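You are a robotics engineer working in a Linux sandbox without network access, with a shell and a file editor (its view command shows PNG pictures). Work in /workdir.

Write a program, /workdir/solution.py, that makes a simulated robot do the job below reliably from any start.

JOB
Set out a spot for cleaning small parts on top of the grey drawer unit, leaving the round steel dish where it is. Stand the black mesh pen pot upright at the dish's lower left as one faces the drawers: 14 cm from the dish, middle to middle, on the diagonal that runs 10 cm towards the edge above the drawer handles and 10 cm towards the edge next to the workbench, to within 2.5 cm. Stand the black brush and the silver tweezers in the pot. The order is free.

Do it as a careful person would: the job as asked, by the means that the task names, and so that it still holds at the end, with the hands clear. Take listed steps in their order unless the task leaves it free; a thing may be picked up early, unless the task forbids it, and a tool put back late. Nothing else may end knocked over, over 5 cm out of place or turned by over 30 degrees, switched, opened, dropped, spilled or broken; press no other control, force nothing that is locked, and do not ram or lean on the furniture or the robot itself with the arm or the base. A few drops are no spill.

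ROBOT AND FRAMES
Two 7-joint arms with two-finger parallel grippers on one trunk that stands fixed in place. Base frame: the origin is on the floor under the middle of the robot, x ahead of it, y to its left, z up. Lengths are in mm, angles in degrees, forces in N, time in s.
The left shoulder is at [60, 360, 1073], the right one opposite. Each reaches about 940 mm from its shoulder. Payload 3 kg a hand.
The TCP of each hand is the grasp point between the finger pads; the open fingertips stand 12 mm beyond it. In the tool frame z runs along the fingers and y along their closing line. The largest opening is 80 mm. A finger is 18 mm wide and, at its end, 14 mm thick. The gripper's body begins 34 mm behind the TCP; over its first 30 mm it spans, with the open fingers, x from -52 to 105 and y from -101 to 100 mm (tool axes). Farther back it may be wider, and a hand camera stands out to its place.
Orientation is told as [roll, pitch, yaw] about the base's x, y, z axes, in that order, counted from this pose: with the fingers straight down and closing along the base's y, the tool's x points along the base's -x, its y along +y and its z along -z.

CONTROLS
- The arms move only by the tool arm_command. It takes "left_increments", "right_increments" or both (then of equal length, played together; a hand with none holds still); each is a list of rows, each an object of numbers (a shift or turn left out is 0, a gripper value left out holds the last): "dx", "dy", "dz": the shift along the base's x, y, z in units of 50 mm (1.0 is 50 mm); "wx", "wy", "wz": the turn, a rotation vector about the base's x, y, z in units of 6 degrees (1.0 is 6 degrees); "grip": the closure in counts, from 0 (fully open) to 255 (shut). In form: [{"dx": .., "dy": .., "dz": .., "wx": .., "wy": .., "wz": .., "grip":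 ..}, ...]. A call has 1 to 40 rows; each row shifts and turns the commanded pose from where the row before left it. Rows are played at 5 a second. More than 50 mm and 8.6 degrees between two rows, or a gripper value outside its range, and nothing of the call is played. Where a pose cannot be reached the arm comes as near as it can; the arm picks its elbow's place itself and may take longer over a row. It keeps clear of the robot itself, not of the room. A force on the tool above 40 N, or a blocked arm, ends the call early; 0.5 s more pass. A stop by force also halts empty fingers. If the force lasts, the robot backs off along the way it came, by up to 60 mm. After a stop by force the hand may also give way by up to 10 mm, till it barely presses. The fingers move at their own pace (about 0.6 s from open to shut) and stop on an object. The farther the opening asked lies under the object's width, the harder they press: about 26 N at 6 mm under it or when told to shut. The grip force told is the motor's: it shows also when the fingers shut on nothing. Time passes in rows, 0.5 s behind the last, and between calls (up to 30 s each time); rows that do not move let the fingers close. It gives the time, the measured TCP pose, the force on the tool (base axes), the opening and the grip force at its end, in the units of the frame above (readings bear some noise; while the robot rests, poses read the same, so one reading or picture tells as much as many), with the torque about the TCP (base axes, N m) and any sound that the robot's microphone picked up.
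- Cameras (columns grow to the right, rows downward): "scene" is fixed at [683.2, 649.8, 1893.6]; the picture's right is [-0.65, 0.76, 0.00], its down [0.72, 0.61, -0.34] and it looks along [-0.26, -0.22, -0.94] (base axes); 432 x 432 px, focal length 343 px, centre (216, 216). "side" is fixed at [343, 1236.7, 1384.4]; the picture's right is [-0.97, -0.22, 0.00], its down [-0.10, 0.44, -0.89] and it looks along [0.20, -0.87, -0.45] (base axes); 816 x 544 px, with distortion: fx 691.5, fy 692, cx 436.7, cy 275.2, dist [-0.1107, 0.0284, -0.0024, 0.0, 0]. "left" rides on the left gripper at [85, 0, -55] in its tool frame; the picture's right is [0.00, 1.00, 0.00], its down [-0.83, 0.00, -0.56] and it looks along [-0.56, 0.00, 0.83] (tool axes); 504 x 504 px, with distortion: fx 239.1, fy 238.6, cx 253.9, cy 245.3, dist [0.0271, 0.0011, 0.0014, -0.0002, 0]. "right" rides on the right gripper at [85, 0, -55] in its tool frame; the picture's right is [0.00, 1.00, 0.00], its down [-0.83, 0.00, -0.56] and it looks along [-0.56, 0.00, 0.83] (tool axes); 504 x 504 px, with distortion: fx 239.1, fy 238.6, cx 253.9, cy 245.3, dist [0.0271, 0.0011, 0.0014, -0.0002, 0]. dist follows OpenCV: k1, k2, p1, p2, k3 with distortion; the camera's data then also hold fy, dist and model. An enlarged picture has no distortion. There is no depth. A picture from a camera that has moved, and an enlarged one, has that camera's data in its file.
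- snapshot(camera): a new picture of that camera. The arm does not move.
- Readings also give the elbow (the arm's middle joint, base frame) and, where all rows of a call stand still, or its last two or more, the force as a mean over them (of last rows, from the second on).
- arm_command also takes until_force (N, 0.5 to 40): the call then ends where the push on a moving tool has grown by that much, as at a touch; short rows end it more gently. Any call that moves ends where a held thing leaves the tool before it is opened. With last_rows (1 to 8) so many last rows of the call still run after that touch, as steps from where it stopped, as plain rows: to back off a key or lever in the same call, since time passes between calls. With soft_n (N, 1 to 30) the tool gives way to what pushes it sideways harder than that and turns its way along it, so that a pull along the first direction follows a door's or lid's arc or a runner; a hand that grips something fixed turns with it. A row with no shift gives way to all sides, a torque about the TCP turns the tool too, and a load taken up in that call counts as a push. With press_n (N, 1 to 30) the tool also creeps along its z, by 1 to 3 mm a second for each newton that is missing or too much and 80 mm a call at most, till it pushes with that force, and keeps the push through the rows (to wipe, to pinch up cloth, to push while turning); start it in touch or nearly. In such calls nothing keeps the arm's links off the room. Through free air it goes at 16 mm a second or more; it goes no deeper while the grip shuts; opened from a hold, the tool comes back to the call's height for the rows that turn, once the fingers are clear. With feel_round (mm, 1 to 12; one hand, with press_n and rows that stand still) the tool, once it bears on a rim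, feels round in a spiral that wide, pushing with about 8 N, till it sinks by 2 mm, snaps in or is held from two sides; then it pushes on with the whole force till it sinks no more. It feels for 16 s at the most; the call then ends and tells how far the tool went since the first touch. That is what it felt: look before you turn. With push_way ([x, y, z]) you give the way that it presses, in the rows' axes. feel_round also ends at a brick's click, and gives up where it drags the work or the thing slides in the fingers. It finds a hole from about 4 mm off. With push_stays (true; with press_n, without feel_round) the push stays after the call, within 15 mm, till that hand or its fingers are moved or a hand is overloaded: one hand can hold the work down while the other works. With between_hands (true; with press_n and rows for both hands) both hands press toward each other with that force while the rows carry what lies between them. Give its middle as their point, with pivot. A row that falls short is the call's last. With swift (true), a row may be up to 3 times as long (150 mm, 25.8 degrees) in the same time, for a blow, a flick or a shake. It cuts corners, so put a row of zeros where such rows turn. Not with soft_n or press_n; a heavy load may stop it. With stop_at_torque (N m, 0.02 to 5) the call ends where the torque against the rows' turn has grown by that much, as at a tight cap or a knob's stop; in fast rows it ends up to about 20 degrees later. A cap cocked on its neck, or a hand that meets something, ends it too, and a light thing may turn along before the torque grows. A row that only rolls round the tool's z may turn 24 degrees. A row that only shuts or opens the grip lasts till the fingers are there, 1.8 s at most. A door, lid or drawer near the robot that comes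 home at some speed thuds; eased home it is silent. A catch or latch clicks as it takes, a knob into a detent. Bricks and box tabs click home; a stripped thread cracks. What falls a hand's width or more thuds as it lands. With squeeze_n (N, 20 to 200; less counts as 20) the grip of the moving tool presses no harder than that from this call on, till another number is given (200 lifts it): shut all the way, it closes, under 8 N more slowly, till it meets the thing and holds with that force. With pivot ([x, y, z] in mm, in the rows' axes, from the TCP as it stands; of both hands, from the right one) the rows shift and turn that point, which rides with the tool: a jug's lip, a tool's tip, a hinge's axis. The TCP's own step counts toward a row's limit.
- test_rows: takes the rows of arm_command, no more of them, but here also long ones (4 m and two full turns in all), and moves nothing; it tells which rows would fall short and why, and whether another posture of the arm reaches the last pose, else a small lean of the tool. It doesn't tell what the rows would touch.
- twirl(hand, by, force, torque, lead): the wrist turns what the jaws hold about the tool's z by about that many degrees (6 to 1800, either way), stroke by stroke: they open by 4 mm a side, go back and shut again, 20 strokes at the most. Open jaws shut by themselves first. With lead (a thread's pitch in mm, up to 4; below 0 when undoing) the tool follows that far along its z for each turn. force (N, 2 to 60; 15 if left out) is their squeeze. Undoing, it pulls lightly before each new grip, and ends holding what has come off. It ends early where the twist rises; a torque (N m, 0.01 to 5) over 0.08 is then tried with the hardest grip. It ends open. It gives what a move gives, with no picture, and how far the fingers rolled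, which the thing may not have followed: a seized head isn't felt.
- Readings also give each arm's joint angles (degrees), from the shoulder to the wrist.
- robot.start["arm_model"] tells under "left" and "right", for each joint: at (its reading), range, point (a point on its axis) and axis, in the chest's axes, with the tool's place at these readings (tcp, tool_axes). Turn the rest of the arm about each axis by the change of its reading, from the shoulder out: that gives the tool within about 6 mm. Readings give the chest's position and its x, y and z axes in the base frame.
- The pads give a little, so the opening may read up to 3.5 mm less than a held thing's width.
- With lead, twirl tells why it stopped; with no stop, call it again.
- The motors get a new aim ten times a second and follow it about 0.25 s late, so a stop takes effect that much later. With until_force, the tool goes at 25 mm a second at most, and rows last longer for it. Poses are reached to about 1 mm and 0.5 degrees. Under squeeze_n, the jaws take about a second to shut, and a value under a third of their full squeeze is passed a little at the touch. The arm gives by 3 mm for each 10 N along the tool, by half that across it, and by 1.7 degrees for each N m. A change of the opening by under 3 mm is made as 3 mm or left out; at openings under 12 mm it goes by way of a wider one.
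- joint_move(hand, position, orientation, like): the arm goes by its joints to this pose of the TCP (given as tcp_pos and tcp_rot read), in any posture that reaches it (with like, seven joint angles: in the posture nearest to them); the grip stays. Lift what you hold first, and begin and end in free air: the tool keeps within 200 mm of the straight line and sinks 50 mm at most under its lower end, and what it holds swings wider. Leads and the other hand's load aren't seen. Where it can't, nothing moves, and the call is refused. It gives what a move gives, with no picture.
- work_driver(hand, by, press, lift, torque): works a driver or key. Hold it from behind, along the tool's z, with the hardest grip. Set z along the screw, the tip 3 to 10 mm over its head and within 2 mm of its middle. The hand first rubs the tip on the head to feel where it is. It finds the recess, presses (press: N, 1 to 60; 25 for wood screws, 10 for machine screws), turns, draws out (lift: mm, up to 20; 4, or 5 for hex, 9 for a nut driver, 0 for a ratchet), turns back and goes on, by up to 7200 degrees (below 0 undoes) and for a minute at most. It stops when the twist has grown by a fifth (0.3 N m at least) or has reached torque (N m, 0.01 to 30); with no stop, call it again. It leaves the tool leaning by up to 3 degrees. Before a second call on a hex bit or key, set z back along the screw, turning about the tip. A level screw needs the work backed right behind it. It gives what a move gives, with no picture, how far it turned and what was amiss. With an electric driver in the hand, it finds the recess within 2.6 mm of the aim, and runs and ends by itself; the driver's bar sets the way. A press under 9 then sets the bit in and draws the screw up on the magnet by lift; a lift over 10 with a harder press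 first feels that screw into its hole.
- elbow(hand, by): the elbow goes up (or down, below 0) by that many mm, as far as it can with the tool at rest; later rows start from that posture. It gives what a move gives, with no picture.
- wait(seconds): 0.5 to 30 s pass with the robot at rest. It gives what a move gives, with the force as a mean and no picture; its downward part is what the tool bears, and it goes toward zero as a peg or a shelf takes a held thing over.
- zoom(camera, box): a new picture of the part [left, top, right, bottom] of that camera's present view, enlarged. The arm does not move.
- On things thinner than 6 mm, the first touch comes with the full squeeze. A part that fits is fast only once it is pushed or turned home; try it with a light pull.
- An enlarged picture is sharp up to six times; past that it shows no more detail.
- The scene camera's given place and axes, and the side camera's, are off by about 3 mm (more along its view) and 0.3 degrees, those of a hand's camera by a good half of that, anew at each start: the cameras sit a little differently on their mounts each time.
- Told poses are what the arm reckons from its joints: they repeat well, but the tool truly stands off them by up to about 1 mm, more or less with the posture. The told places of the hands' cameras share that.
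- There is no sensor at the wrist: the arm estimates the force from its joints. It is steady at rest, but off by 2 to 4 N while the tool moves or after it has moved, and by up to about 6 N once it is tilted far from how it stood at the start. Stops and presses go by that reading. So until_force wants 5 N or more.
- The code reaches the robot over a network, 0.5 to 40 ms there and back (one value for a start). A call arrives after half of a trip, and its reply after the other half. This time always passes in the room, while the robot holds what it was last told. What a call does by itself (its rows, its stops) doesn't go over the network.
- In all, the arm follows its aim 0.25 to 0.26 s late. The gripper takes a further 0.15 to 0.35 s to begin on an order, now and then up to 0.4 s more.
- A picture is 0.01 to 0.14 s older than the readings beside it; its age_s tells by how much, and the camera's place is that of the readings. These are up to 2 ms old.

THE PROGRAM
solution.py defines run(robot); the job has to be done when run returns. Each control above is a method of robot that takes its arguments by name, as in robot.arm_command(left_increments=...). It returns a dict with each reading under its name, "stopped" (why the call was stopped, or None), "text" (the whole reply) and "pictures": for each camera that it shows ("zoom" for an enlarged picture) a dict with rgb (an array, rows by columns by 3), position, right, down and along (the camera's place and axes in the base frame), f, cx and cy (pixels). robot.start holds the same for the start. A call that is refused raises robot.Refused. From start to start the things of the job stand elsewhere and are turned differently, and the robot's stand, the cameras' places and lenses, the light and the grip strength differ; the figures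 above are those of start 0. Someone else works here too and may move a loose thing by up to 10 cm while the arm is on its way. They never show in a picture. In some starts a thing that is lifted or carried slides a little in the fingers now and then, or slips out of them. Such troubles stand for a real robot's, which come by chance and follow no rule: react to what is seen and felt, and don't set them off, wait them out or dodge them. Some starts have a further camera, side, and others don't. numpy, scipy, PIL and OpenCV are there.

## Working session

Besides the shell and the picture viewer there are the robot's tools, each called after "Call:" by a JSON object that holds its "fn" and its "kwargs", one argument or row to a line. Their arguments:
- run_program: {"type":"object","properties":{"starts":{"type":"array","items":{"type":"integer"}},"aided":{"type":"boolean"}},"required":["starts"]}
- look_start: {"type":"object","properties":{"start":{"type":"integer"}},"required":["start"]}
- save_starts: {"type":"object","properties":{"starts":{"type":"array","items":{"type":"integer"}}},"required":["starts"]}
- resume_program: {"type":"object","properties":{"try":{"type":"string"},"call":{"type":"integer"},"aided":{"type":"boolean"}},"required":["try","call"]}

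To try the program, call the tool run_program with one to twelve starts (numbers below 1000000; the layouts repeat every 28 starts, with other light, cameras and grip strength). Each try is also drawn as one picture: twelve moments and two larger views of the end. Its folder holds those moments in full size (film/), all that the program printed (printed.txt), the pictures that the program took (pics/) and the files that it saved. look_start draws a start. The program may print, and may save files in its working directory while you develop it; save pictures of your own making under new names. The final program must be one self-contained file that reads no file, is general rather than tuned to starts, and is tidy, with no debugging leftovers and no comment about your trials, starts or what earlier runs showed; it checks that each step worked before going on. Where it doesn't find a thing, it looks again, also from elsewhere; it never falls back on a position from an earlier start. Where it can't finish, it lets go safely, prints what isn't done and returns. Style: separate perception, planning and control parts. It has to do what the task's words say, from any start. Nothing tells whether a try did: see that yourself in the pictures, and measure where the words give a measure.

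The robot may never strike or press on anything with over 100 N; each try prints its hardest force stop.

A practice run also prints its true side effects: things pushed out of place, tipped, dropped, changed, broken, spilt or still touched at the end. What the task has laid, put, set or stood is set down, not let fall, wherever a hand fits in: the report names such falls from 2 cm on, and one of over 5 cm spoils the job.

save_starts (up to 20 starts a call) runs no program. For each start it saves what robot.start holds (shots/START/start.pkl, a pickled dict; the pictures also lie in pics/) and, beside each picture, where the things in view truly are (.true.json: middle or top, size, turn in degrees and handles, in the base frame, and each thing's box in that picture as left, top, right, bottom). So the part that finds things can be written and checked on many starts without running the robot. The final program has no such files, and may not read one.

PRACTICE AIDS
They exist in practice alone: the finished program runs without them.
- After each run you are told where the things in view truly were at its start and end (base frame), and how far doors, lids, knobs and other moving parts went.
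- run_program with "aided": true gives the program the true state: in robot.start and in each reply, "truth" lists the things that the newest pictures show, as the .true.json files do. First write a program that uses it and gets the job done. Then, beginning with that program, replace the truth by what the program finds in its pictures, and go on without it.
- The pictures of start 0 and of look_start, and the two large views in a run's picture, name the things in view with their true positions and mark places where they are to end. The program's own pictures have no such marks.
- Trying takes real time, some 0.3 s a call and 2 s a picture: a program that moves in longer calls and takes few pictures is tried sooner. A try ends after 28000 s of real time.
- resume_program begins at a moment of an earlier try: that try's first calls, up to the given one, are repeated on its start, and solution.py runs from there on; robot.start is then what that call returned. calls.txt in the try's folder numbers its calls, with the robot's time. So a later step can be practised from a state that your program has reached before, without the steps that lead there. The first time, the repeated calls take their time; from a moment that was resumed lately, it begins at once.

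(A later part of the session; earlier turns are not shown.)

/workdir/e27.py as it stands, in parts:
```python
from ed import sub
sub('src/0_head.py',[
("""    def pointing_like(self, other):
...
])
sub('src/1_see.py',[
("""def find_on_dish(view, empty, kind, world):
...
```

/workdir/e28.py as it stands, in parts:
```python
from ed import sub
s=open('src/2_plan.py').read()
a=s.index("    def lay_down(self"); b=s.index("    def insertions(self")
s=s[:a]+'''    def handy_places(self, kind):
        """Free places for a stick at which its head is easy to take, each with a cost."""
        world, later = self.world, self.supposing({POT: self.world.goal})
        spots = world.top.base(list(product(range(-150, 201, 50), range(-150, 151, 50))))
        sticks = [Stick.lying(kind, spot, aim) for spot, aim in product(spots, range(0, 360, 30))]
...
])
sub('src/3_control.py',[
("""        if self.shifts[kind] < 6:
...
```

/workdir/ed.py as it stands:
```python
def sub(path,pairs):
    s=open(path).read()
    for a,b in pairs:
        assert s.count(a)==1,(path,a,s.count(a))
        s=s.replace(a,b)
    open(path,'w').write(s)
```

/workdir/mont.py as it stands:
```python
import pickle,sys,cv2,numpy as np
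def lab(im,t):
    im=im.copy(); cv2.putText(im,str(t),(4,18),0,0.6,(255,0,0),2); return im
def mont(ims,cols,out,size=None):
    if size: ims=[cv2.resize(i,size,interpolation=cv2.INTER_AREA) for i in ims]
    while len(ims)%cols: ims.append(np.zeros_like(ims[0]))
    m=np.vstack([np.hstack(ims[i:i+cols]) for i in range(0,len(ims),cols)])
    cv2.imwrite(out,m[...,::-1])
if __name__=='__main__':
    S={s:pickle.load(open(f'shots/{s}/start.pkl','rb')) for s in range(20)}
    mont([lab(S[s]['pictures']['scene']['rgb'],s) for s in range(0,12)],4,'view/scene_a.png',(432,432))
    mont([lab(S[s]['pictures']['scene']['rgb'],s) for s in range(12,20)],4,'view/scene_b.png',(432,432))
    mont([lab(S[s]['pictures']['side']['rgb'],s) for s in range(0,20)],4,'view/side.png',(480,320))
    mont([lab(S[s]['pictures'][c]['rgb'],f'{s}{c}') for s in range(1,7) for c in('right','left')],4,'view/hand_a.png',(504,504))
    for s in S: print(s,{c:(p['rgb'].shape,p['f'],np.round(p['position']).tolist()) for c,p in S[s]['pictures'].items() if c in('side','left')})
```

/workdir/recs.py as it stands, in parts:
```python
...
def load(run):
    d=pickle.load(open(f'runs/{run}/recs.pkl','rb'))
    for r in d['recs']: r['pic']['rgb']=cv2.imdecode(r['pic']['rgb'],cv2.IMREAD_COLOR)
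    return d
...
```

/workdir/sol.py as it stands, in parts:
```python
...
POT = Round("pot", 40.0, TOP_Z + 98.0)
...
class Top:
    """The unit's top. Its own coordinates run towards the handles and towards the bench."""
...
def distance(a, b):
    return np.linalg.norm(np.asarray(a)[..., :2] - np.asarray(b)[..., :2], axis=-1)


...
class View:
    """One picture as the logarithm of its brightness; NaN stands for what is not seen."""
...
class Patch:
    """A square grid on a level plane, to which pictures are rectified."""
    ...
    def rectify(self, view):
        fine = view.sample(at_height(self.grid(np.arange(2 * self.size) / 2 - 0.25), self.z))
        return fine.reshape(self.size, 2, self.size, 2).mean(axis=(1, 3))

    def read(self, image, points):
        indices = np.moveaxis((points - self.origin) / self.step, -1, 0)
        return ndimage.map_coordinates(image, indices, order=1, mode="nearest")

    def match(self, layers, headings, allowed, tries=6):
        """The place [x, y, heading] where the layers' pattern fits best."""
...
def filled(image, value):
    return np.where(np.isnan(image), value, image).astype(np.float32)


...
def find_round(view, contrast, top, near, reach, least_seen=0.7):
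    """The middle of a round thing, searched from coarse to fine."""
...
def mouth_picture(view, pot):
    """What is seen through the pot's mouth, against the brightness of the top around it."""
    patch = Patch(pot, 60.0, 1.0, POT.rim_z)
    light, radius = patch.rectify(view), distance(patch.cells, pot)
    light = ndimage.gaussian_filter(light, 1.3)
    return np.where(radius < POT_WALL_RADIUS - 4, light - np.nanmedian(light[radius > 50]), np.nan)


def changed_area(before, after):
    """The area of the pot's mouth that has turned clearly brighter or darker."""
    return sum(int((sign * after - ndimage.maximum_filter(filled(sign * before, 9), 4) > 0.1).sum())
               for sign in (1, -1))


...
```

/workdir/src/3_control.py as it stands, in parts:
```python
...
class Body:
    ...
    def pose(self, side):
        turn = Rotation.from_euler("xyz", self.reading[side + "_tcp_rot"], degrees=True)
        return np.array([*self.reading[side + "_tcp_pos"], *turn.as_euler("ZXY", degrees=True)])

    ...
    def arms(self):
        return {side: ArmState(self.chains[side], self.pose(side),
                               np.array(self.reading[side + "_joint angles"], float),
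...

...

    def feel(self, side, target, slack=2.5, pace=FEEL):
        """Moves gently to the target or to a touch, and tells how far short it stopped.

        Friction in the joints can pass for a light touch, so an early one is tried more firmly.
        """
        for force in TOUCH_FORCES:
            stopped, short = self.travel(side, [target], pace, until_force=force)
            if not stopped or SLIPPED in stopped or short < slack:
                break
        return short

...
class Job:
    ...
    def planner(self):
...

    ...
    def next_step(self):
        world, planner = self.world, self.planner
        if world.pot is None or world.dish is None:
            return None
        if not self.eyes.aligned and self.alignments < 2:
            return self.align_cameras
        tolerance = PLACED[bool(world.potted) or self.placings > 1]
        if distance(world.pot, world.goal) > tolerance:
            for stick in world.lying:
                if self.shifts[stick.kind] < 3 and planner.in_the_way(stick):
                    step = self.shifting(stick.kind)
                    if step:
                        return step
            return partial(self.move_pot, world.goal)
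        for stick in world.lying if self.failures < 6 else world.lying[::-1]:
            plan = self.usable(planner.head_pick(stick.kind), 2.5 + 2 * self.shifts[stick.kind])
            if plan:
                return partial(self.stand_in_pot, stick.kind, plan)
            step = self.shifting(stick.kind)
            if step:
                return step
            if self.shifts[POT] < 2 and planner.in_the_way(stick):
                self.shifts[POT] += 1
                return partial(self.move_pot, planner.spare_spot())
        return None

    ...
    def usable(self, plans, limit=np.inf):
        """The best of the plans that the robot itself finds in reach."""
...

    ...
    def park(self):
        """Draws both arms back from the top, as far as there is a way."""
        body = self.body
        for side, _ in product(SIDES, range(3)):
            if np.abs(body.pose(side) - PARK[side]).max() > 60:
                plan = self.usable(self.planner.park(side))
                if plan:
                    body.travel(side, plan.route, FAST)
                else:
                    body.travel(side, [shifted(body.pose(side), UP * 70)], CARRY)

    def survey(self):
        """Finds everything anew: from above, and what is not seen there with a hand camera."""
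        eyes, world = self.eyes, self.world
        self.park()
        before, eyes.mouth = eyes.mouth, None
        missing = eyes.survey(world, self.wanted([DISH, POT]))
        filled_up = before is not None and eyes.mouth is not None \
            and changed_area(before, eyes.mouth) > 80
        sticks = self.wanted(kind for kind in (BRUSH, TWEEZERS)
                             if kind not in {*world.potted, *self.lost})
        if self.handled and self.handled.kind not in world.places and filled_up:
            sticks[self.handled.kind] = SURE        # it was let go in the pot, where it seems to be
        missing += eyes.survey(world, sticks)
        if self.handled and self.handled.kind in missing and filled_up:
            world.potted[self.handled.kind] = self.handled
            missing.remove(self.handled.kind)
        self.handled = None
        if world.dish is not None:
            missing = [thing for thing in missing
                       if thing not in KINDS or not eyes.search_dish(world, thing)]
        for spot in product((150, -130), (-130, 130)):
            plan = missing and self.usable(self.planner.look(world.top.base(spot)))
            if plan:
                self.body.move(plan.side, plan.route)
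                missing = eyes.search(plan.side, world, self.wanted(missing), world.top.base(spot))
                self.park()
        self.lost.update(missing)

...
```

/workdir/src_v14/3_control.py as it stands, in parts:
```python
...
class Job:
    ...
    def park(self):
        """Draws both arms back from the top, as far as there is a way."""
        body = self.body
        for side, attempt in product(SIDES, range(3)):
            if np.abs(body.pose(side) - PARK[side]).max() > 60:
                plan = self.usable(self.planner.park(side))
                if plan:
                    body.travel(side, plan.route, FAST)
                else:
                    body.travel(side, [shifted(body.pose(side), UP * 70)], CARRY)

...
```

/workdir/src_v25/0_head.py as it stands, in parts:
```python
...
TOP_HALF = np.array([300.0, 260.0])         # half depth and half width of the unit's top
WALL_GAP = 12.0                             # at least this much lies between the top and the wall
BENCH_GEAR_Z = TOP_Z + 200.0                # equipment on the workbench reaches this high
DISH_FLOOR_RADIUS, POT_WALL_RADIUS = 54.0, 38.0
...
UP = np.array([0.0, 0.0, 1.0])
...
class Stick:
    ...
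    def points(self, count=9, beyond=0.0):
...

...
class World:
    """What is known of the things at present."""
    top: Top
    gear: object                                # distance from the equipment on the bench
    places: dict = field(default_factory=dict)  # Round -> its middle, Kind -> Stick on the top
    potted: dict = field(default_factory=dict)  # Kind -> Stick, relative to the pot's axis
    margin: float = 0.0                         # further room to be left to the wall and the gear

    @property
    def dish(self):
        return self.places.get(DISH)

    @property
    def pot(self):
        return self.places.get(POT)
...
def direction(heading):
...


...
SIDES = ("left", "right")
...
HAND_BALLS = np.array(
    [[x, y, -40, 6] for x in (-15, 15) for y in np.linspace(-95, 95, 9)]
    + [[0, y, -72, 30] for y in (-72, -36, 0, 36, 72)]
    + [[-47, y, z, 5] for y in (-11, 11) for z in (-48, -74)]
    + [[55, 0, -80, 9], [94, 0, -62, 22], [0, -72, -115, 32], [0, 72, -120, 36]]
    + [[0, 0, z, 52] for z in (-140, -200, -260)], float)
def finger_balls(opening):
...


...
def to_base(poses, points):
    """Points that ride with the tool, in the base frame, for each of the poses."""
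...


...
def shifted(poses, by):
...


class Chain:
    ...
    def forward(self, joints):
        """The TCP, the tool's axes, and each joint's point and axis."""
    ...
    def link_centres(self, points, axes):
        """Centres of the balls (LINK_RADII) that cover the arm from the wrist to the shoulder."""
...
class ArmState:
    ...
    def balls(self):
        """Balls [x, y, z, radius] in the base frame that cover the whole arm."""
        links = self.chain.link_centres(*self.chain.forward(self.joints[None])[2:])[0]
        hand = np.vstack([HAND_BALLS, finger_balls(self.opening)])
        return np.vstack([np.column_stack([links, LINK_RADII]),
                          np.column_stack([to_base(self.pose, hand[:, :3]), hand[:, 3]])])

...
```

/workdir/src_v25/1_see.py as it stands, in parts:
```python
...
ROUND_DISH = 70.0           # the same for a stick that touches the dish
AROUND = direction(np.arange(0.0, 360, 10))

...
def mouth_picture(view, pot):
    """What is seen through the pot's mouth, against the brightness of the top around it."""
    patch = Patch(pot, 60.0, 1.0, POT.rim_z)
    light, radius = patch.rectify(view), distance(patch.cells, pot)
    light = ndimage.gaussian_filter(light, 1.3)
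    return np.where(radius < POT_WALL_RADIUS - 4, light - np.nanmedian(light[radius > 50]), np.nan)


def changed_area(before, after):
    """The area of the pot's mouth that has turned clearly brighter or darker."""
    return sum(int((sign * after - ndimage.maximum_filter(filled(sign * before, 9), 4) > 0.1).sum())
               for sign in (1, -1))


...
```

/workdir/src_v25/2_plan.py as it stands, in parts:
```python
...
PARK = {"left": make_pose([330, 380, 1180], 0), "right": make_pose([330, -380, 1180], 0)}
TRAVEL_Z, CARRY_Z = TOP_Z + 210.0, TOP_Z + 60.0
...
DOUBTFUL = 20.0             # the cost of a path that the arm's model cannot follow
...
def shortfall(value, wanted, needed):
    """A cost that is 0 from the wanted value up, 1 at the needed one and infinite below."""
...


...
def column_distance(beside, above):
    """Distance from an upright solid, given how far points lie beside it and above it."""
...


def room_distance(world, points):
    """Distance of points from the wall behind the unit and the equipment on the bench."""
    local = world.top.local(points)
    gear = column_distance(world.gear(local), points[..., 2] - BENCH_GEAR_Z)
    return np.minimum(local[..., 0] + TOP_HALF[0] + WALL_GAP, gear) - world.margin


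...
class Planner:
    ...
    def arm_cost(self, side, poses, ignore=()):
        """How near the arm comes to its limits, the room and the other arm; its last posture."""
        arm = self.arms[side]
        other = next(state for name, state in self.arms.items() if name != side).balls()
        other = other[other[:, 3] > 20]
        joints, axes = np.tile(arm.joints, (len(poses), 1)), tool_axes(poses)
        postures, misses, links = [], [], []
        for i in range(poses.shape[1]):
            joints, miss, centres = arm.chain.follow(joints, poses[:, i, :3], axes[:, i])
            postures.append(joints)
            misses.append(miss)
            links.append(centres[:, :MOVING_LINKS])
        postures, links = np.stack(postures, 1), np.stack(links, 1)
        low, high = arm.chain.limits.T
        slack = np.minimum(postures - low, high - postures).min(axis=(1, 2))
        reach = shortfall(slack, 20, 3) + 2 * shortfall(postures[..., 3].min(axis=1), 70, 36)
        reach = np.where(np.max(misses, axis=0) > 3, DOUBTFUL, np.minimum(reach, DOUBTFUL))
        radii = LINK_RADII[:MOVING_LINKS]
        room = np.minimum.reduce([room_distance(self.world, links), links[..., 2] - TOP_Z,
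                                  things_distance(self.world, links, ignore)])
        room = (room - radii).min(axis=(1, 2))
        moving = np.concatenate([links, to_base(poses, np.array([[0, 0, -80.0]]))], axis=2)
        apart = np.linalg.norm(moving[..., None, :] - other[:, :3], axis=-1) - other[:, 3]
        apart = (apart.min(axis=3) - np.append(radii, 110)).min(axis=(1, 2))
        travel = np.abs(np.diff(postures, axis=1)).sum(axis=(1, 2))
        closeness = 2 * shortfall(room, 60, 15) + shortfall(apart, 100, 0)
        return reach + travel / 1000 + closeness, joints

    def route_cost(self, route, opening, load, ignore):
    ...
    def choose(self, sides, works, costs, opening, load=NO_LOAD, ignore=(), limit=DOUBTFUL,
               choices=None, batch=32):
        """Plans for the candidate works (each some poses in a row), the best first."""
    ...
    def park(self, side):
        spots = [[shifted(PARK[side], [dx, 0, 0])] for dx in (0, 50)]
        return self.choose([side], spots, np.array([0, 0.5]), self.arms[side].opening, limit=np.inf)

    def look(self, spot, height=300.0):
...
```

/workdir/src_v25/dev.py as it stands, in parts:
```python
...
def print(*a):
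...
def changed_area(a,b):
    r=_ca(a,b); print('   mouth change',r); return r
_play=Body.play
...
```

View /workdir/view/a.png

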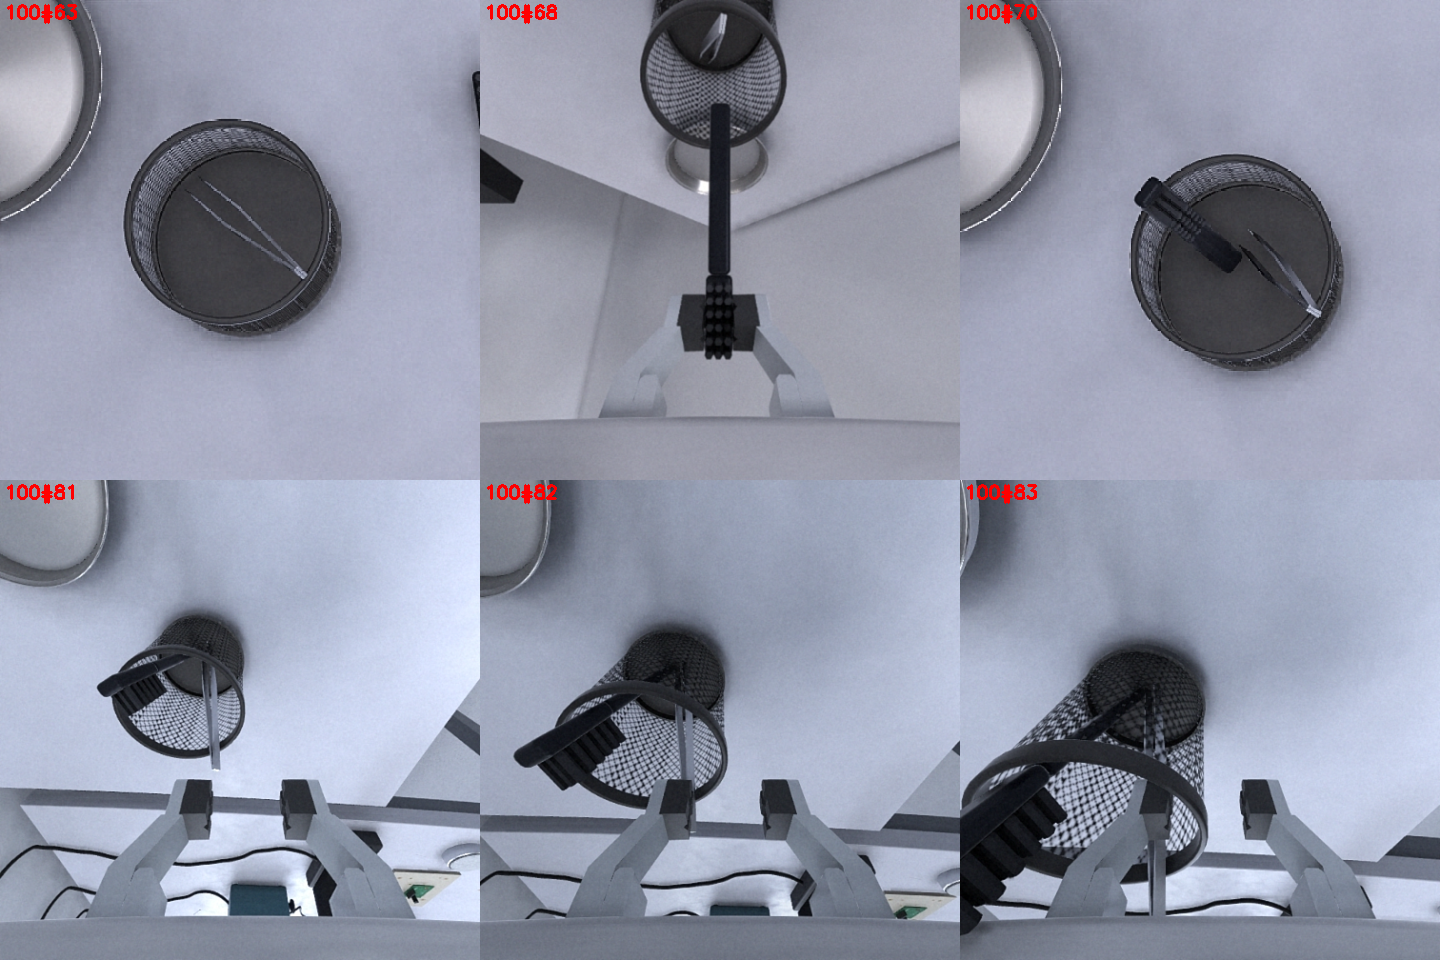

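```bash
cd /workdir && cat > t54.py <<'E'
import glob,re,numpy as np,pickle,recs,rp,sol as S
# pairs (before, after) of the scene camera's view of the pot round each tweezers step
out=[]
for f in sorted(glob.glob('runs/01[3-9]*/log.txt')+glob.glob('runs/02[0-6]*/log.txt')):
    run=f[5:-8]
    if run[:3] in('021','022','023','024','025'): continue
    last=None; ins=False; sb=False; prev=None; cur=None; pic=None; d=None; txt=open(f).read().split('\n')
    for n,l in enumerate(txt):
        if 'STEP' in l:
            ins='survey' in l
            if not ins: last=re.sub(r"[\[\]',]",'',l).split()[1:3]; sb=False
        if l.startswith('Setback'): sb=True
        m=re.match(r'  pic#(\d+)',l)
        if m: pic=int(m[1])
        m=re.match(r'   pot near .* r30: \[(.*), (.*)\] s=',l)
        if m and ins: cur=(pic,np.array([float(m[1]),float(m[2])]))
        if 'mouth change' in l:
            if prev is not None and last and last[0]!='move_pot':
                d=d or recs.load(run)
                out.append(dict(run=run,step=last,sb=sb,old=int(l.split()[-1]),pics=[d['recs'][i]['pic'] for i,_ in(prev,cur)],idx=(prev[0],cur[0]),pot=(prev[1],cur[1])))
            prev=cur
top=S.Top(np.array([600.,0]),0); top.inset=lambda p:np.ones(np.shape(p)[:-1])
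keep=[]
for o in out:
    try:
        o['views']=[S.View(p) for p in o['pics']]
        o['pot']=[S.find_round(v,S.pot_contrast,top,p,20).place for v,p in zip(o['views'],o['pot'])]
        del o['pics']; keep.append(o)
    except Exception as e: print(o['run'],e)
pickle.dump(keep,open('mouths.pkl','wb')); print(len(keep))
E
python t54.py && cat > t55.py <<'E'
import pickle,numpy as np,cv2,sol as S
from mont import mont,lab
M=pickle.load(open('mouths.pkl','rb'))
for o in M: o['now']=S.changed_area(*[S.mouth_picture(v,p) for v,p in zip(o['views'],o['pot'])])
tw=[o for o in M if o['step'][1:]==['tweezers'] and o['step'][0]=='stand_in_pot' and (not o['sb'] or o['old']>5)]
tw.sort(key=lambda o:o['old']); ims=[]
for o in tw[:8]:
    print(o['run'],o['idx'],o['old'],o['now'])
    im=np.exp(S.Patch(o['pot'][1],70,0.4,S.POT.rim_z).rectify(o['views'][1])); ims.append(lab(cv2.cvtColor(np.clip(np.nan_to_num(im)*1.3,0,255).astype(np.uint8),cv2.COLOR_GRAY2BGR),f"{o['run']} {o['old']}"))
mont(ims,4,'view/a.png')
E
python t55.py
```

```text
243
018_start71 (78, 93) 1 1
026_start101 (30, 39) 11 10
026_start100 (24, 32) 63 63
014_start70 (31, 39) 79 0
014_start69 (21, 29) 120 124
014_start58 (17, 25) 125 126
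014_start59 (16, 24) 135 137
019_start87 (16, 24) 160 155
```

View /workdir/view/a.png

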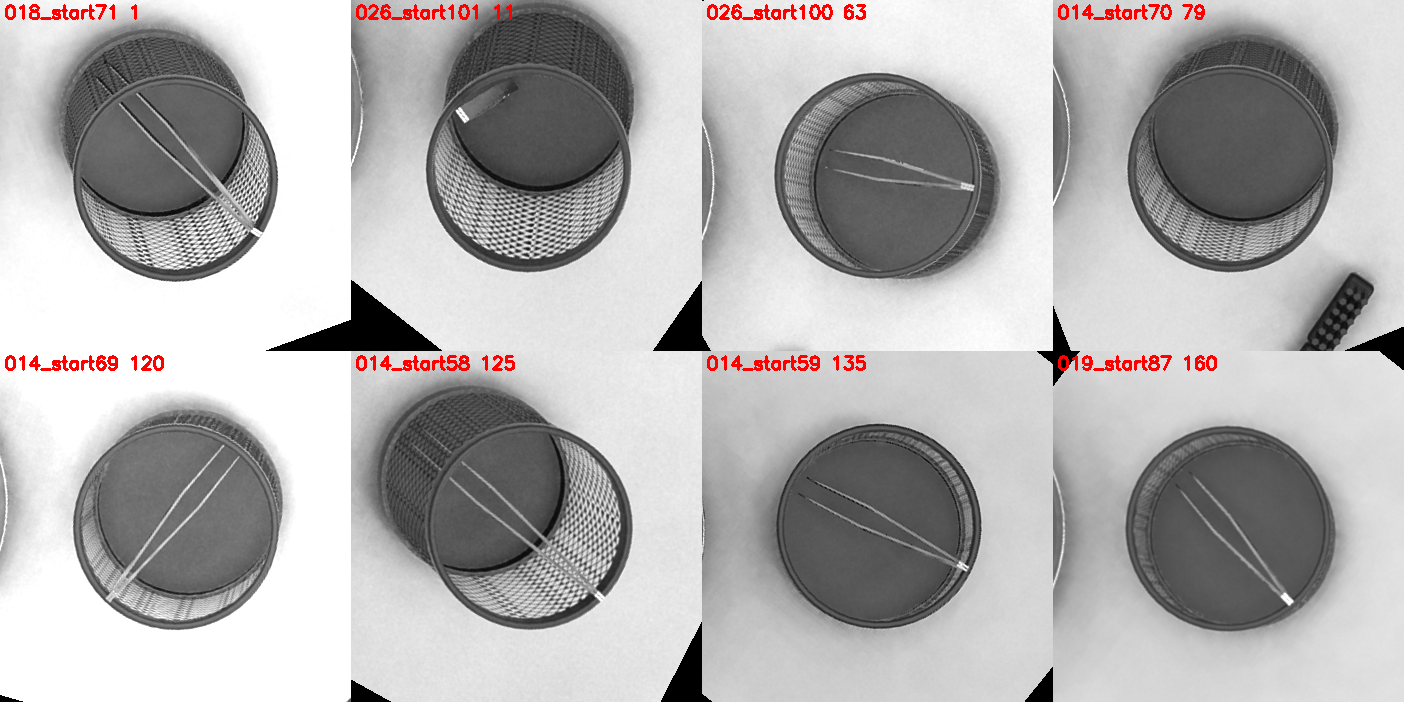

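```bash
cd /workdir && cat > t56.py <<'E'
import pickle,numpy as np,cv2,sol as S
from scipy import ndimage
from itertools import product
M=pickle.load(open('mouths.pkl','rb'))
for o in M:
    o['raw']=[S.Patch(p,60,0.5,S.POT.rim_z).rectify(v) for v,p in zip(o['views'],o['pot'])]
    o['pos']=o['step'][0]=='stand_in_pot' and (not o['sb'] or (o['run'],o['idx'])==('026_start101',(30,39)))
rad=S.distance(S.Patch((0,0),60,0.5,0).cells,np.zeros(2))
for blur,R,size,thr in product((0.8,1.2,1.8),(34,39),(5,7),(0.07,0.1,0.15)):
    vals=[]
    for o in M:
        a,b=[ndimage.gaussian_filter(x,blur) for x in o['raw']]
        a,b=[x-np.nanmedian(x[rad>50]) for x in (a,b)]
        b=np.where(rad<R,b,np.nan)
        vals.append(sum((s*b-ndimage.maximum_filter(S.filled(s*a,9),size)>thr).sum() for s in(1,-1))/4)
    p=sorted(v for v,o in zip(vals,M) if o['pos']); n=sorted((v,o['run'][4:],o['idx']) for v,o in zip(vals,M) if not o['pos'])
    print(blur,R,size,thr,p[:4],'|',[x[0] for x in n[-9:]])
print(n[-9:])
E
python t56.py
```

```text
0.8 34 5 0.07 [np.float64(24.5), np.float64(87.0), np.float64(213.25), np.float64(356.75)] | [np.float64(209.25), np.float64(216.0), np.float64(217.75), np.float64(222.75), np.float64(225.75), np.float64(229.25), np.float64(393.75), np.float64(594.75), np.float64(1444.5)]
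0.8 34 5 0.1 [np.float64(15.75), np.float64(61.75), np.float64(155.75), np.float64(200.75)] | [np.float64(174.5), np.float64(175.5), np.float64(177.25), np.float64(180.0), np.float64(181.25), np.float64(185.5), np.float64(327.5), np.float64(445.25), np.float64(1206.75)]
0.8 34 5 0.15 [np.float64(7.75), np.float64(45.0), np.float64(123.5), np.float64(126.25)] | [np.float64(136.75), np.float64(137.0), np.float64(137.25), np.float64(142.75), np.float64(143.0), np.float64(146.5), np.float64(257.25), np.float64(312.0), np.float64(1017.0)]
0.8 34 7 0.07 [np.float64(14.25), np.float64(79.75), np.float64(188.75), np.float64(311.25)] | [np.float64(73.75), np.float64(74.25), np.float64(77.25), np.float64(79.5), np.float64(80.75), np.float64(81.75), np.float64(83.0), np.float64(538.25), np.float64(1229.75)]
0.8 34 7 0.1 [np.float64(8.25), np.float64(57.25), np.float64(143.5), np.float64(176.25)] | [np.float64(50.5), np.float64(55.25), np.float64(55.75), np.float64(57.5), np.float64(57.5), np.float64(58.25), np.float64(66.25), np.float64(411.0), np.float64(1063.0)]
0.8 34 7 0.15 [np.float64(4.75), np.float64(41.75), np.float64(117.75), np.float64(121.0)] | [np.float64(29.25), np.float64(33.0), np.float64(36.25), np.float64(37.75), np.float64(39.0), np.float64(39.25), np.float64(53.0), np.float64(293.75), np.float64(906.25)]
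0.8 39 5 0.07 [np.float64(29.25), np.float64(203.75), np.float64(252.5), np.float64(381.75)] | [np.float64(311.25), np.float64(312.25), np.float64(316.25), np.float64(324.0), np.float64(330.5), np.float64(388.25), np.float64(543.5), np.float64(622.0), np.float64(2014.75)]
0.8 39 5 0.1 [np.float64(18.25), np.float64(166.5), np.float64(178.5), np.float64(220.5)] | [np.float64(250.5), np.float64(254.25), np.float64(255.5), np.float64(261.5), np.float64(262.25), np.float64(301.25), np.float64(458.75), np.float64(465.0), np.float64(1747.25)]
0.8 39 5 0.15 [np.float64(8.25), np.float64(132.5), np.float64(135.5), np.float64(140.25)] | [np.float64(191.75), np.float64(192.0), np.float64(194.5), np.float64(196.75), np.float64(202.0), np.float64(240.25), np.float64(324.0), np.float64(356.0), np.float64(1504.75)]
0.8 39 7 0.07 [np.float64(16.25), np.float64(190.25), np.float64(221.5), np.float64(341.5)] | [np.float64(102.25), np.float64(105.25), np.float64(109.5), np.float64(110.5), np.float64(112.75), np.float64(118.25), np.float64(165.5), np.float64(550.75), np.float64(1765.75)]
0.8 39 7 0.1 [np.float64(8.75), np.float64(156.75), np.float64(162.5), np.float64(195.25)] | [np.float64(71.5), np.float64(75.25), np.float64(77.0), np.float64(77.0), np.float64(79.0), np.float64(83.75), np.float64(134.0), np.float64(421.5), np.float64(1576.25)]
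0.8 39 7 0.15 [np.float64(4.75), np.float64(126.25), np.float64(128.25), np.float64(134.5)] | [np.float64(45.0), np.float64(46.0), np.float64(47.0), np.float64(47.25), np.float64(50.25), np.float64(54.5), np.float64(102.5), np.float64(299.5), np.float64(1372.0)]
1.2 34 5 0.07 [np.float64(19.75), np.float64(85.75), np.float64(244.75), np.float64(351.75)] | [np.float64(229.5), np.float64(230.0), np.float64(233.5), np.float64(239.5), np.float64(244.0), np.float64(287.0), np.float64(469.0), np.float64(621.75), np.float64(1690.75)]
1.2 34 5 0.1 [np.float64(10.0), np.float64(61.75), np.float64(176.5), np.float64(190.0)] | [np.float64(187.25), np.float64(187.5), np.float64(190.0), np.float64(190.0), np.float64(194.75), np.float64(219.0), np.float64(372.75), np.float64(462.75), np.float64(1313.0)]
1.2 34 5 0.15 [np.float64(5.5), np.float64(46.0), np.float64(105.25), np.float64(129.5)] | [np.float64(141.75), np.float64(144.0), np.float64(146.75), np.float64(147.0), np.float64(152.0), np.float64(179.75), np.float64(273.25), np.float64(326.5), np.float64(1086.25)]
1.2 34 7 0.07 [np.float64(10.0), np.float64(80.25), np.float64(221.25), np.float64(317.0)] | [np.float64(66.25), np.float64(75.75), np.float64(76.0), np.float64(76.25), np.float64(76.75), np.float64(77.0), np.float64(113.0), np.float64(565.75), np.float64(1408.0)]
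1.2 34 7 0.1 [np.float64(5.75), np.float64(57.75), np.float64(162.0), np.float64(174.25)] | [np.float64(42.75), np.float64(50.5), np.float64(51.75), np.float64(52.25), np.float64(52.5), np.float64(55.5), np.float64(90.25), np.float64(427.75), np.float64(1149.75)]
1.2 34 7 0.15 [np.float64(3.25), np.float64(42.75), np.float64(102.25), np.float64(122.75)] | [np.float64(26.0), np.float64(27.0), np.float64(27.25), np.float64(29.25), np.float64(29.25), np.float64(32.25), np.float64(67.75), np.float64(309.25), np.float64(967.25)]
1.2 39 5 0.07 [np.float64(22.25), np.float64(204.5), np.float64(279.0), np.float64(394.75)] | [np.float64(352.25), np.float64(355.5), np.float64(358.25), np.float64(360.75), np.float64(375.0), np.float64(478.75), np.float64(634.25), np.float64(650.75), np.float64(2268.0)]
1.2 39 5 0.1 [np.float64(11.0), np.float64(167.75), np.float64(197.25), np.float64(209.75)] | [np.float64(283.0), np.float64(285.5), np.float64(287.75), np.float64(290.5), np.float64(299.0), np.float64(371.75), np.float64(482.75), np.float64(501.75), np.float64(1872.0)]
1.2 39 5 0.15 [np.float64(5.5), np.float64(122.0), np.float64(134.5), np.float64(136.5)] | [np.float64(210.5), np.float64(212.0), np.float64(212.75), np.float64(213.5), np.float64(219.0), np.float64(291.5), np.float64(341.75), np.float64(359.25), np.float64(1607.5)]
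1.2 39 7 0.07 [np.float64(11.0), np.float64(193.5), np.float64(250.75), np.float64(364.0)] | [np.float64(106.25), np.float64(107.5), np.float64(112.75), np.float64(116.5), np.float64(118.5), np.float64(123.25), np.float64(193.0), np.float64(582.25), np.float64(1958.5)]
1.2 39 7 0.1 [np.float64(6.0), np.float64(158.25), np.float64(178.75), np.float64(193.75)] | [np.float64(71.75), np.float64(73.5), np.float64(73.75), np.float64(75.0), np.float64(80.0), np.float64(84.0), np.float64(153.25), np.float64(438.5), np.float64(1687.75)]
1.2 39 7 0.15 [np.float64(3.25), np.float64(119.0), np.float64(127.25), np.float64(128.0)] | [np.float64(40.25), np.float64(40.5), np.float64(41.5), np.float64(42.0), np.float64(44.25), np.float64(45.5), np.float64(109.25), np.float64(317.0), np.float64(1468.5)]
1.8 34 5 0.07 [np.float64(13.25), np.float64(89.0), np.float64(265.25), np.float64(335.5)] | [np.float64(232.0), np.float64(235.75), np.float64(246.5), np.float64(246.75), np.float64(247.25), np.float64(356.25), np.float64(529.75), np.float64(642.5), np.float64(2101.75)]
1.8 34 5 0.1 [np.float64(7.5), np.float64(66.0), np.float64(152.0), np.float64(190.75)] | [np.float64(186.5), np.float64(189.0), np.float64(197.0), np.float64(198.5), np.float64(198.75), np.float64(293.25), np.float64(389.75), np.float64(471.75), np.float64(1554.0)]
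1.8 34 5 0.15 [np.float64(2.25), np.float64(45.0), np.float64(64.0), np.float64(68.75)] | [np.float64(133.25), np.float64(140.0), np.float64(141.0), np.float64(141.75), np.float64(145.0), np.float64(209.5), np.float64(232.5), np.float64(335.0), np.float64(1121.5)]
1.8 34 7 0.07 [np.float64(7.25), np.float64(82.5), np.float64(237.5), np.float64(312.75)] | [np.float64(52.25), np.float64(54.5), np.float64(60.0), np.float64(60.75), np.float64(65.0), np.float64(73.5), np.float64(139.5), np.float64(582.0), np.float64(1707.75)]
1.8 34 7 0.1 [np.float64(4.25), np.float64(60.25), np.float64(139.0), np.float64(176.0)] | [np.float64(34.0), np.float64(36.0), np.float64(37.25), np.float64(37.5), np.float64(39.0), np.float64(50.5), np.float64(102.5), np.float64(437.25), np.float64(1279.5)]
1.8 34 7 0.15 [np.float64(0.5), np.float64(42.25), np.float64(60.25), np.float64(62.0)] | [np.float64(18.75), np.float64(19.0), np.float64(19.25), np.float64(20.25), np.float64(20.75), np.float64(22.75), np.float64(72.0), np.float64(315.75), np.float64(1008.0)]
1.8 39 5 0.07 [np.float64(13.75), np.float64(206.75), np.float64(289.25), np.float64(363.75)] | [np.float64(381.5), np.float64(391.5), np.float64(392.75), np.float64(396.25), np.float64(405.75), np.float64(560.25), np.float64(668.75), np.float64(697.5), np.float64(2686.5)]
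1.8 39 5 0.1 [np.float64(7.5), np.float64(171.5), np.float64(172.25), np.float64(203.0)] | [np.float64(304.75), np.float64(305.5), np.float64(306.25), np.float64(306.75), np.float64(319.75), np.float64(438.5), np.float64(489.0), np.float64(500.5), np.float64(2121.0)]
1.8 39 5 0.15 [np.float64(2.25), np.float64(81.5), np.float64(84.5), np.float64(124.5)] | [np.float64(211.25), np.float64(213.75), np.float64(214.5), np.float64(220.0), np.float64(223.0), np.float64(267.75), np.float64(331.0), np.float64(346.25), np.float64(1662.75)]
1.8 39 7 0.07 [np.float64(7.75), np.float64(196.25), np.float64(255.75), np.float64(336.5)] | [np.float64(86.0), np.float64(90.25), np.float64(94.5), np.float64(99.5), np.float64(101.5), np.float64(113.5), np.float64(206.25), np.float64(596.5), np.float64(2274.25)]
1.8 39 7 0.1 [np.float64(4.25), np.float64(158.75), np.float64(162.25), np.float64(185.5)] | [np.float64(49.5), np.float64(51.0), np.float64(54.75), np.float64(56.5), np.float64(57.5), np.float64(74.25), np.float64(150.0), np.float64(447.25), np.float64(1831.75)]
1.8 39 7 0.15 [np.float64(0.5), np.float64(76.0), np.float64(77.25), np.float64(112.75)] | [np.float64(26.0), np.float64(26.5), np.float64(26.75), np.float64(27.0), np.float64(28.25), np.float64(33.75), np.float64(103.25), np.float64(322.5), np.float64(1531.0)]
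[(np.float64(26.0), 'start66', (229, 246)), (np.float64(26.5), 'start66', (331, 348)), (np.float64(26.75), 'start66', (212, 229)), (np.float64(27.0), 'start66', (297, 314)), (np.float64(28.25), 'start66', (178, 195)), (np.float64(33.75), 'start71', (109, 115)), (np.float64(103.25), 'start66', (56, 64)), (np.float64(322.5), 'start70', (81, 89)), (np.float64(1531.0), 'start112', (24, 42))]
```

```bash
cd /workdir && cat > t56.py <<'E'
import pickle,numpy as np,cv2,sol as S
from scipy import ndimage
from itertools import product
from mont import mont,lab
M=pickle.load(open('mouths.pkl','rb'))
for o in M:
    o['raw']=[S.Patch(p,60,0.5,S.POT.rim_z).rectify(v) for v,p in zip(o['views'],o['pot'])]
    o['pos']=o['step'][0]=='stand_in_pot' and (not o['sb'] or (o['run'],o['idx'])==('026_start101',(30,39)))
rad=S.distance(S.Patch((0,0),60,0.5,0).cells,np.zeros(2))
for blur,R,size,thr in product((0.8,1.2),(39,),(3,5),(0.1,0.15)):
    vals=[]
    for o in M:
        a,b=[ndimage.gaussian_filter(x,blur) for x in o['raw']]
        a,b=[x-np.nanmedian(x[rad>50]) for x in (a,b)]
        b=np.where(rad<R,b,np.nan)
        hi,lo=ndimage.maximum_filter(S.filled(a,9),size)+thr,ndimage.minimum_filter(S.filled(a,-9),size)-thr
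        vals.append(min(int(((m>hi)|(m<lo)).sum()/4) for m in (np.roll(b,s,(0,1)) for s in product(range(-4,5),repeat=2))))
    p=sorted((v,i) for i,(v,o) in enumerate(zip(vals,M)) if o['pos']); n=sorted((v,i) for i,(v,o) in enumerate(zip(vals,M)) if not o['pos'])
    print(blur,R,size,thr,[x[0] for x in p[:5]],'|',[x[0] for x in n[-9:]])
ims=[]
for v,i in p[:1]+n[-3:]:
    o=M[i]
    for r in o['raw']: ims.append(lab(cv2.cvtColor(cv2.resize(np.clip(np.nan_to_num(np.exp(r))*1.3,0,255).astype(np.uint8),(320,320)),cv2.COLOR_GRAY2BGR),f"{o['run']} {o['idx']} {v}"))
mont(ims,4,'view/a.png')
E
python t56.py
```

```text
0.8 39 3 0.1 [30, 182, 207, 250, 270] | [28, 30, 30, 30, 31, 31, 262, 527, 2024]
0.8 39 3 0.15 [15, 140, 147, 149, 180] | [12, 12, 13, 13, 14, 15, 166, 364, 1685]
0.8 39 5 0.1 [16, 165, 172, 214, 226] | [16, 16, 16, 17, 17, 18, 51, 452, 1739]
0.8 39 5 0.15 [8, 131, 134, 138, 165] | [7, 7, 7, 7, 7, 9, 28, 321, 1490]
1.2 39 3 0.1 [19, 176, 224, 238, 274] | [15, 15, 15, 18, 21, 22, 210, 548, 2173]
1.2 39 3 0.15 [10, 127, 139, 150, 163] | [6, 6, 6, 8, 8, 10, 101, 378, 1780]
1.2 39 5 0.1 [11, 164, 192, 208, 239] | [8, 8, 9, 9, 11, 14, 33, 472, 1872]
1.2 39 5 0.15 [4, 119, 130, 134, 151] | [2, 3, 3, 4, 5, 8, 8, 338, 1591]
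```

View /workdir/view/a.png

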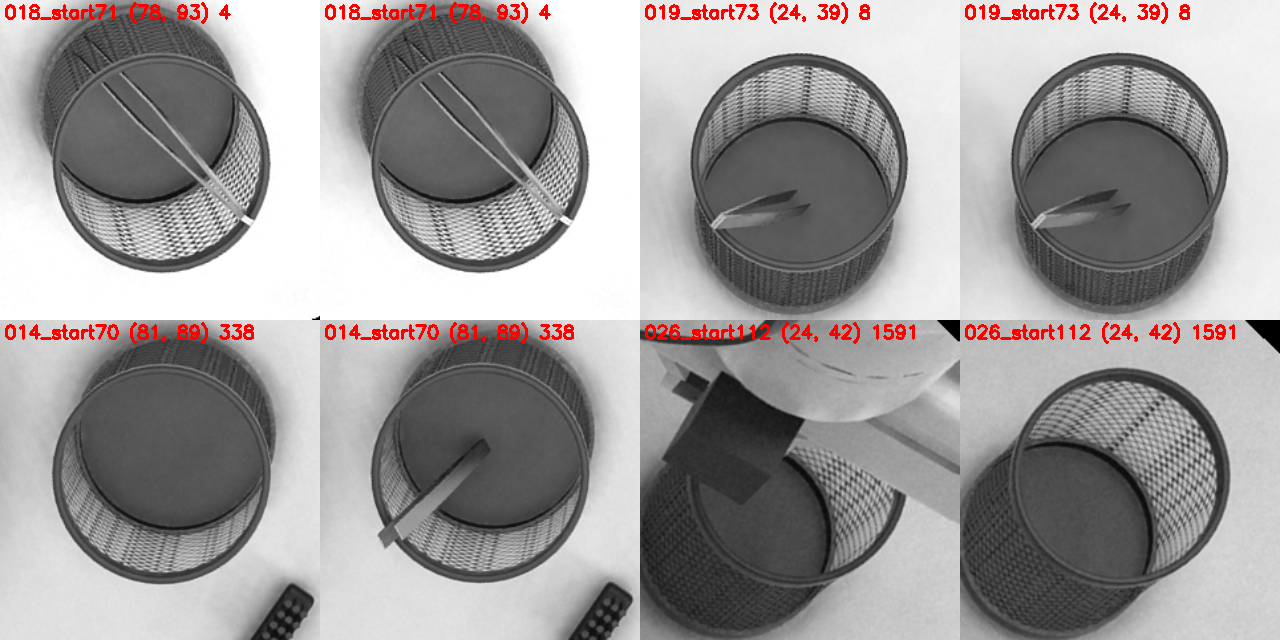

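```bash
cd /workdir && python - <<'E'
from ed import sub
sub('src/0_head.py',[
('''WALL_GAP = 12.0                             # at least this much lies between the top and the wall
''','''BACK_GAP, SIDE_GAP = 12.0, 760.0            # at least this much lies between the top and the walls
'''),
('''        """Balls [x, y, z, radius] in the base frame that cover the whole arm."""
        links = self.chain.link_centres(*self.chain.forward(self.joints[None])[2:])[0]
        hand = np.vstack([HAND_BALLS, finger_balls(self.opening)])
''','''        """Balls [x, y, z, radius] in the base frame that roughly cover the whole arm."""
        links = self.chain.link_centres(*self.chain.forward(self.joints[None])[2:])[0]
        fingers = [[0, side * (self.opening / 2 + 10), -12, 28] for side in (-1, 1)]
        hand = np.vstack([HAND_BALLS[HAND_BALLS[:, 3] > 20], fingers])
'''),
('''    margin: float = 0.0                         # further room to be left to the wall and the gear''',
 '''    margin: float = 0.0                         # further room to be left to walls and gear'''),
])
sub('src/1_see.py',[
('''    patch = Patch(pot, 60.0, 1.0, POT.rim_z)
    light, radius = patch.rectify(view), distance(patch.cells, pot)
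    light = ndimage.gaussian_filter(light, 1.3)
    return np.where(radius < POT_WALL_RADIUS - 4, light - np.nanmedian(light[radius > 50]), np.nan)
''','''    patch = Patch(pot, 60.0, MOUTH_STEP, POT.rim_z)
    light, radius = ndimage.gaussian_filter(patch.rectify(view), 1.2), distance(patch.cells, pot)
    return np.where(radius < POT.radius + 2, light - np.nanmedian(light[radius > 50]), np.nan)
'''),
('''    """The area of the pot's mouth that has turned clearly brighter or darker."""
    return sum(int((sign * after - ndimage.maximum_filter(filled(sign * before, 9), 4) > 0.1).sum())
               for sign in (1, -1))
''','''    """The area of the pot's mouth that has turned clearly brighter or darker, at the best fit."""
    high = ndimage.maximum_filter(filled(before, 9), 5) + 0.1
    low = ndimage.minimum_filter(filled(before, -9), 5) - 0.1
    overlays = (np.roll(after, by, (0, 1)) for by in product(range(-4, 5), repeat=2))
    return min(((light > high) | (light < low)).sum() for light in overlays) * MOUTH_STEP ** 2
'''),
('''AROUND = direction(''','''MOUTH_STEP = 0.5            # fine enough for the tweezers' blades seen on edge
STICK_AREA = 60.0           # a stick put into the pot changes more of its mouth than this
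AROUND = direction('''),
])
sub('src/2_plan.py',[
('''    """Distance of points from the wall behind the unit and the equipment on the bench."""
    local = world.top.local(points)
    gear = column_distance(world.gear(local), points[..., 2] - BENCH_GEAR_Z)
    return np.minimum(local[..., 0] + TOP_HALF[0] + WALL_GAP, gear) - world.margin
''','''    """Distance of points from the walls behind and beside the unit, and the bench's equipment."""
    local = world.top.local(points)
    walls = (local + TOP_HALF + [BACK_GAP, SIDE_GAP]).min(axis=-1)
    gear = column_distance(world.gear(local), points[..., 2] - BENCH_GEAR_Z)
    return np.minimum(walls, gear) - world.margin
'''),
('''        """How near the arm comes to its limits, the room and the other arm; its last posture."""
        arm = self.arms[side]
        other = next(state for name, state in self.arms.items() if name != side).balls()
        other = other[other[:, 3] > 20]
''','''        """How near the arm comes to its limits, the room and the other arm; its last posture.

        Each path is rated together with the rise by which the hand will leave its end.
        """
        arm, last = self.arms[side], poses.shape[1] - 1
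        other = next(state for name, state in self.arms.items() if name != side).balls()
        rise = np.maximum(TRAVEL_Z - poses[:, last:, 2:3], 0) * UP
        poses = np.hstack([poses, *(shifted(poses[:, last:], rise * part) for part in (0.5, 1))])
'''),
('''        moving = np.concatenate([links, to_base(poses, np.array([[0, 0, -80.0]]))], axis=2)
''','''        moving = np.concatenate([links, to_base(poses, np.outer([-80, -250], UP))], axis=2)
'''),
('''np.append(radii, 110))''','''np.append(radii, [110, 60]))'''),
('''        closeness = 2 * shortfall(room, 60, 15) + shortfall(apart, 100, 0)
        return reach + travel / 1000 + closeness, joints
''','''        closeness = 2 * shortfall(room, 60, 15) + np.minimum(shortfall(apart, 100, 15), DOUBTFUL)
        return reach + travel / 1000 + closeness, postures[:, last]
'''),
('''        spots = [[shifted(PARK[side], [dx, 0, 0])] for dx in (0, 50)]
        return self.choose([side], spots, np.array([0, 0.5]), self.arms[side].opening, limit=np.inf)
''','''        shifts = np.array(list(product((0, 50), (0, -55 * np.sign(PARK[side][1])), (0,))))
        return self.choose([side], [[shifted(PARK[side], by)] for by in shifts],
                           np.abs(shifts).sum(axis=1) / 100, self.arms[side].opening, limit=np.inf)
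'''),
])
sub('src/3_control.py',[
('''            and changed_area(before, eyes.mouth) > 80''','''            and changed_area(before, eyes.mouth) > STICK_AREA'''),
('''        for side, _ in product(SIDES, range(3)):
            if np.abs(body.pose(side) - PARK[side]).max() > 60:
                plan = self.usable(self.planner.park(side))
''','''        for side, attempt in product(SIDES, range(3)):
            if np.abs(body.pose(side) - PARK[side]).max() > 60:
                if attempt:
                    body.raise_elbow(side)
                plan = self.usable(self.planner.park(side))
'''),
('''    def feel(self, side, target''','''    def raise_elbow(self, side):
        """Brings an elbow that has swung out to the side back over the arm."""
        self.reading = self.robot.elbow(hand=side, by=150)

    def feel(self, side, target'''),
])
E
./build.sh dev; python - <<'E'
import pickle,numpy as np,sol as S
M=pickle.load(open('mouths.pkl','rb'))
for o in M:
    o['v']=S.changed_area(*[S.mouth_picture(v,p) for v,p in zip(o['views'],o['pot'])])
    o['pos']=o['step'][0]=='stand_in_pot' and (not o['sb'] or (o['run'],o['idx'])==('026_start101',(30,39)))
print(sorted(int(o['v']) for o in M if o['pos'])[:8],sorted(int(o['v']) for o in M if not o['pos'])[-10:])
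E
cat cover.py | head -60
```

```text
[11, 176, 196, 209, 241, 295, 306, 316] [8, 8, 9, 9, 9, 11, 14, 33, 476, 2059]
"""plan-level simulation of the job with a far or awkward brush"""
import sys,multiprocessing as mp,time
from rp import *
import importlib
RUNS=['012_start47','012_start57','012_start44','012_start56','012_start67','012_start42']
D={r:recs.load(r) for r in RUNS}
def sim(seed):
    rng=np.random.default_rng(seed); d=D[RUNS[seed%len(RUNS)]]
    p,b,s=state(d,len(d['states'])-1)
    n0=next(i for i,s in enumerate(d['states']) if len(s['places'])==4)
    w=state(d,n0)[0].world; b=state(d,n0)[1]
    lo,hi=float(sys.argv[2]),float(sys.argv[3])
    for _ in range(20000):
        st=Stick.lying(BRUSH,w.top.base(rng.uniform(-1,1,2)*TOP_HALF),rng.uniform(0,360))
        far=min(distance(st.centre,a.chain.shoulder) for a in b.arms().values())
        if lo<far<hi and w.top.inset(st.points()).min()>12 and w.top.local(st.centre)[0]>-225 and things_distance(w,st.points(),(BRUSH,)).min()>45: break
    else: return seed,'none',0,''
    w.places[BRUSH]=st
    j=Job.__new__(Job); j.body=b; b.reaches=lambda *a:True; j.world=w; j.failures=0; j.placings=0; j.alignments=2; j.eyes=R(); j.eyes.aligned=True; j.shifts=Counter(); seq=[]
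    for k in range(14):
        step=j.next_step()
        if step is None: break
        name=step.func.__name__; P=j.planner
        if name=='move_pot':
            if not P.pot_pick(step.args[0]): seq.append('NOPOT'); break
            w.places[POT]=step.args[0]; seq.append('pot'); continue
        kind,plan=step.args[:2]; A=P.after(plan); load=stick_load(plan.work[-1],w.places[kind]); tag=kind.name[0]
        if name=='stand_in_pot':
            q=A.insertions(plan.side,kind,load)[0]; w.potted[kind]=settled(kind,q.work[-1],load,w.pot); del w.places[kind]; seq.append('IN'+tag)
        elif name=='lay_handier':
            q=A.lay_down(plan.side,kind,load,step.args[2])[0]; e=to_base(q.work[-1],load[[0,-1],:3]); w.places[kind]=Stick.lying(kind,e.mean(0),bearing(e[1]-e[0])); j.shifts[kind]+=1; seq.append(f'lay{tag}(t{plan.choice.tilt:.0f},{plan.cost:.1f})')
        else:
            q=A.rake(plan.side,kind,plan.choice)[0]; seq.append(f'rake{tag}({distance(q.choice.centre,w.places[kind].centre):.0f})'); w.places[kind]=q.choice; j.shifts[kind]+=1
    return seed,'OK' if not j.undone() else 'FAIL',round(far),f"{w.top.local(st.centre).round()} h{wrap(st.heading-w.top.heading):.0f} "+' '.join(seq)
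if __name__=='__main__':
    a,b_=map(int,sys.argv[1].split(':'))
    with mp.Pool() as pool: RR=pool.map(sim,range(a,b_),chunksize=1)
    for r in RR:
        if r[1]=='FAIL' or '-v' in sys.argv: print(*r)
    print(Counter(r[1] for r in RR),'tilt',sum('(t-' in r[3] or '(t1' in r[3] or '(t2' in r[3] for r in RR),'rake',sum('rake' in r[3] for r in RR))
```

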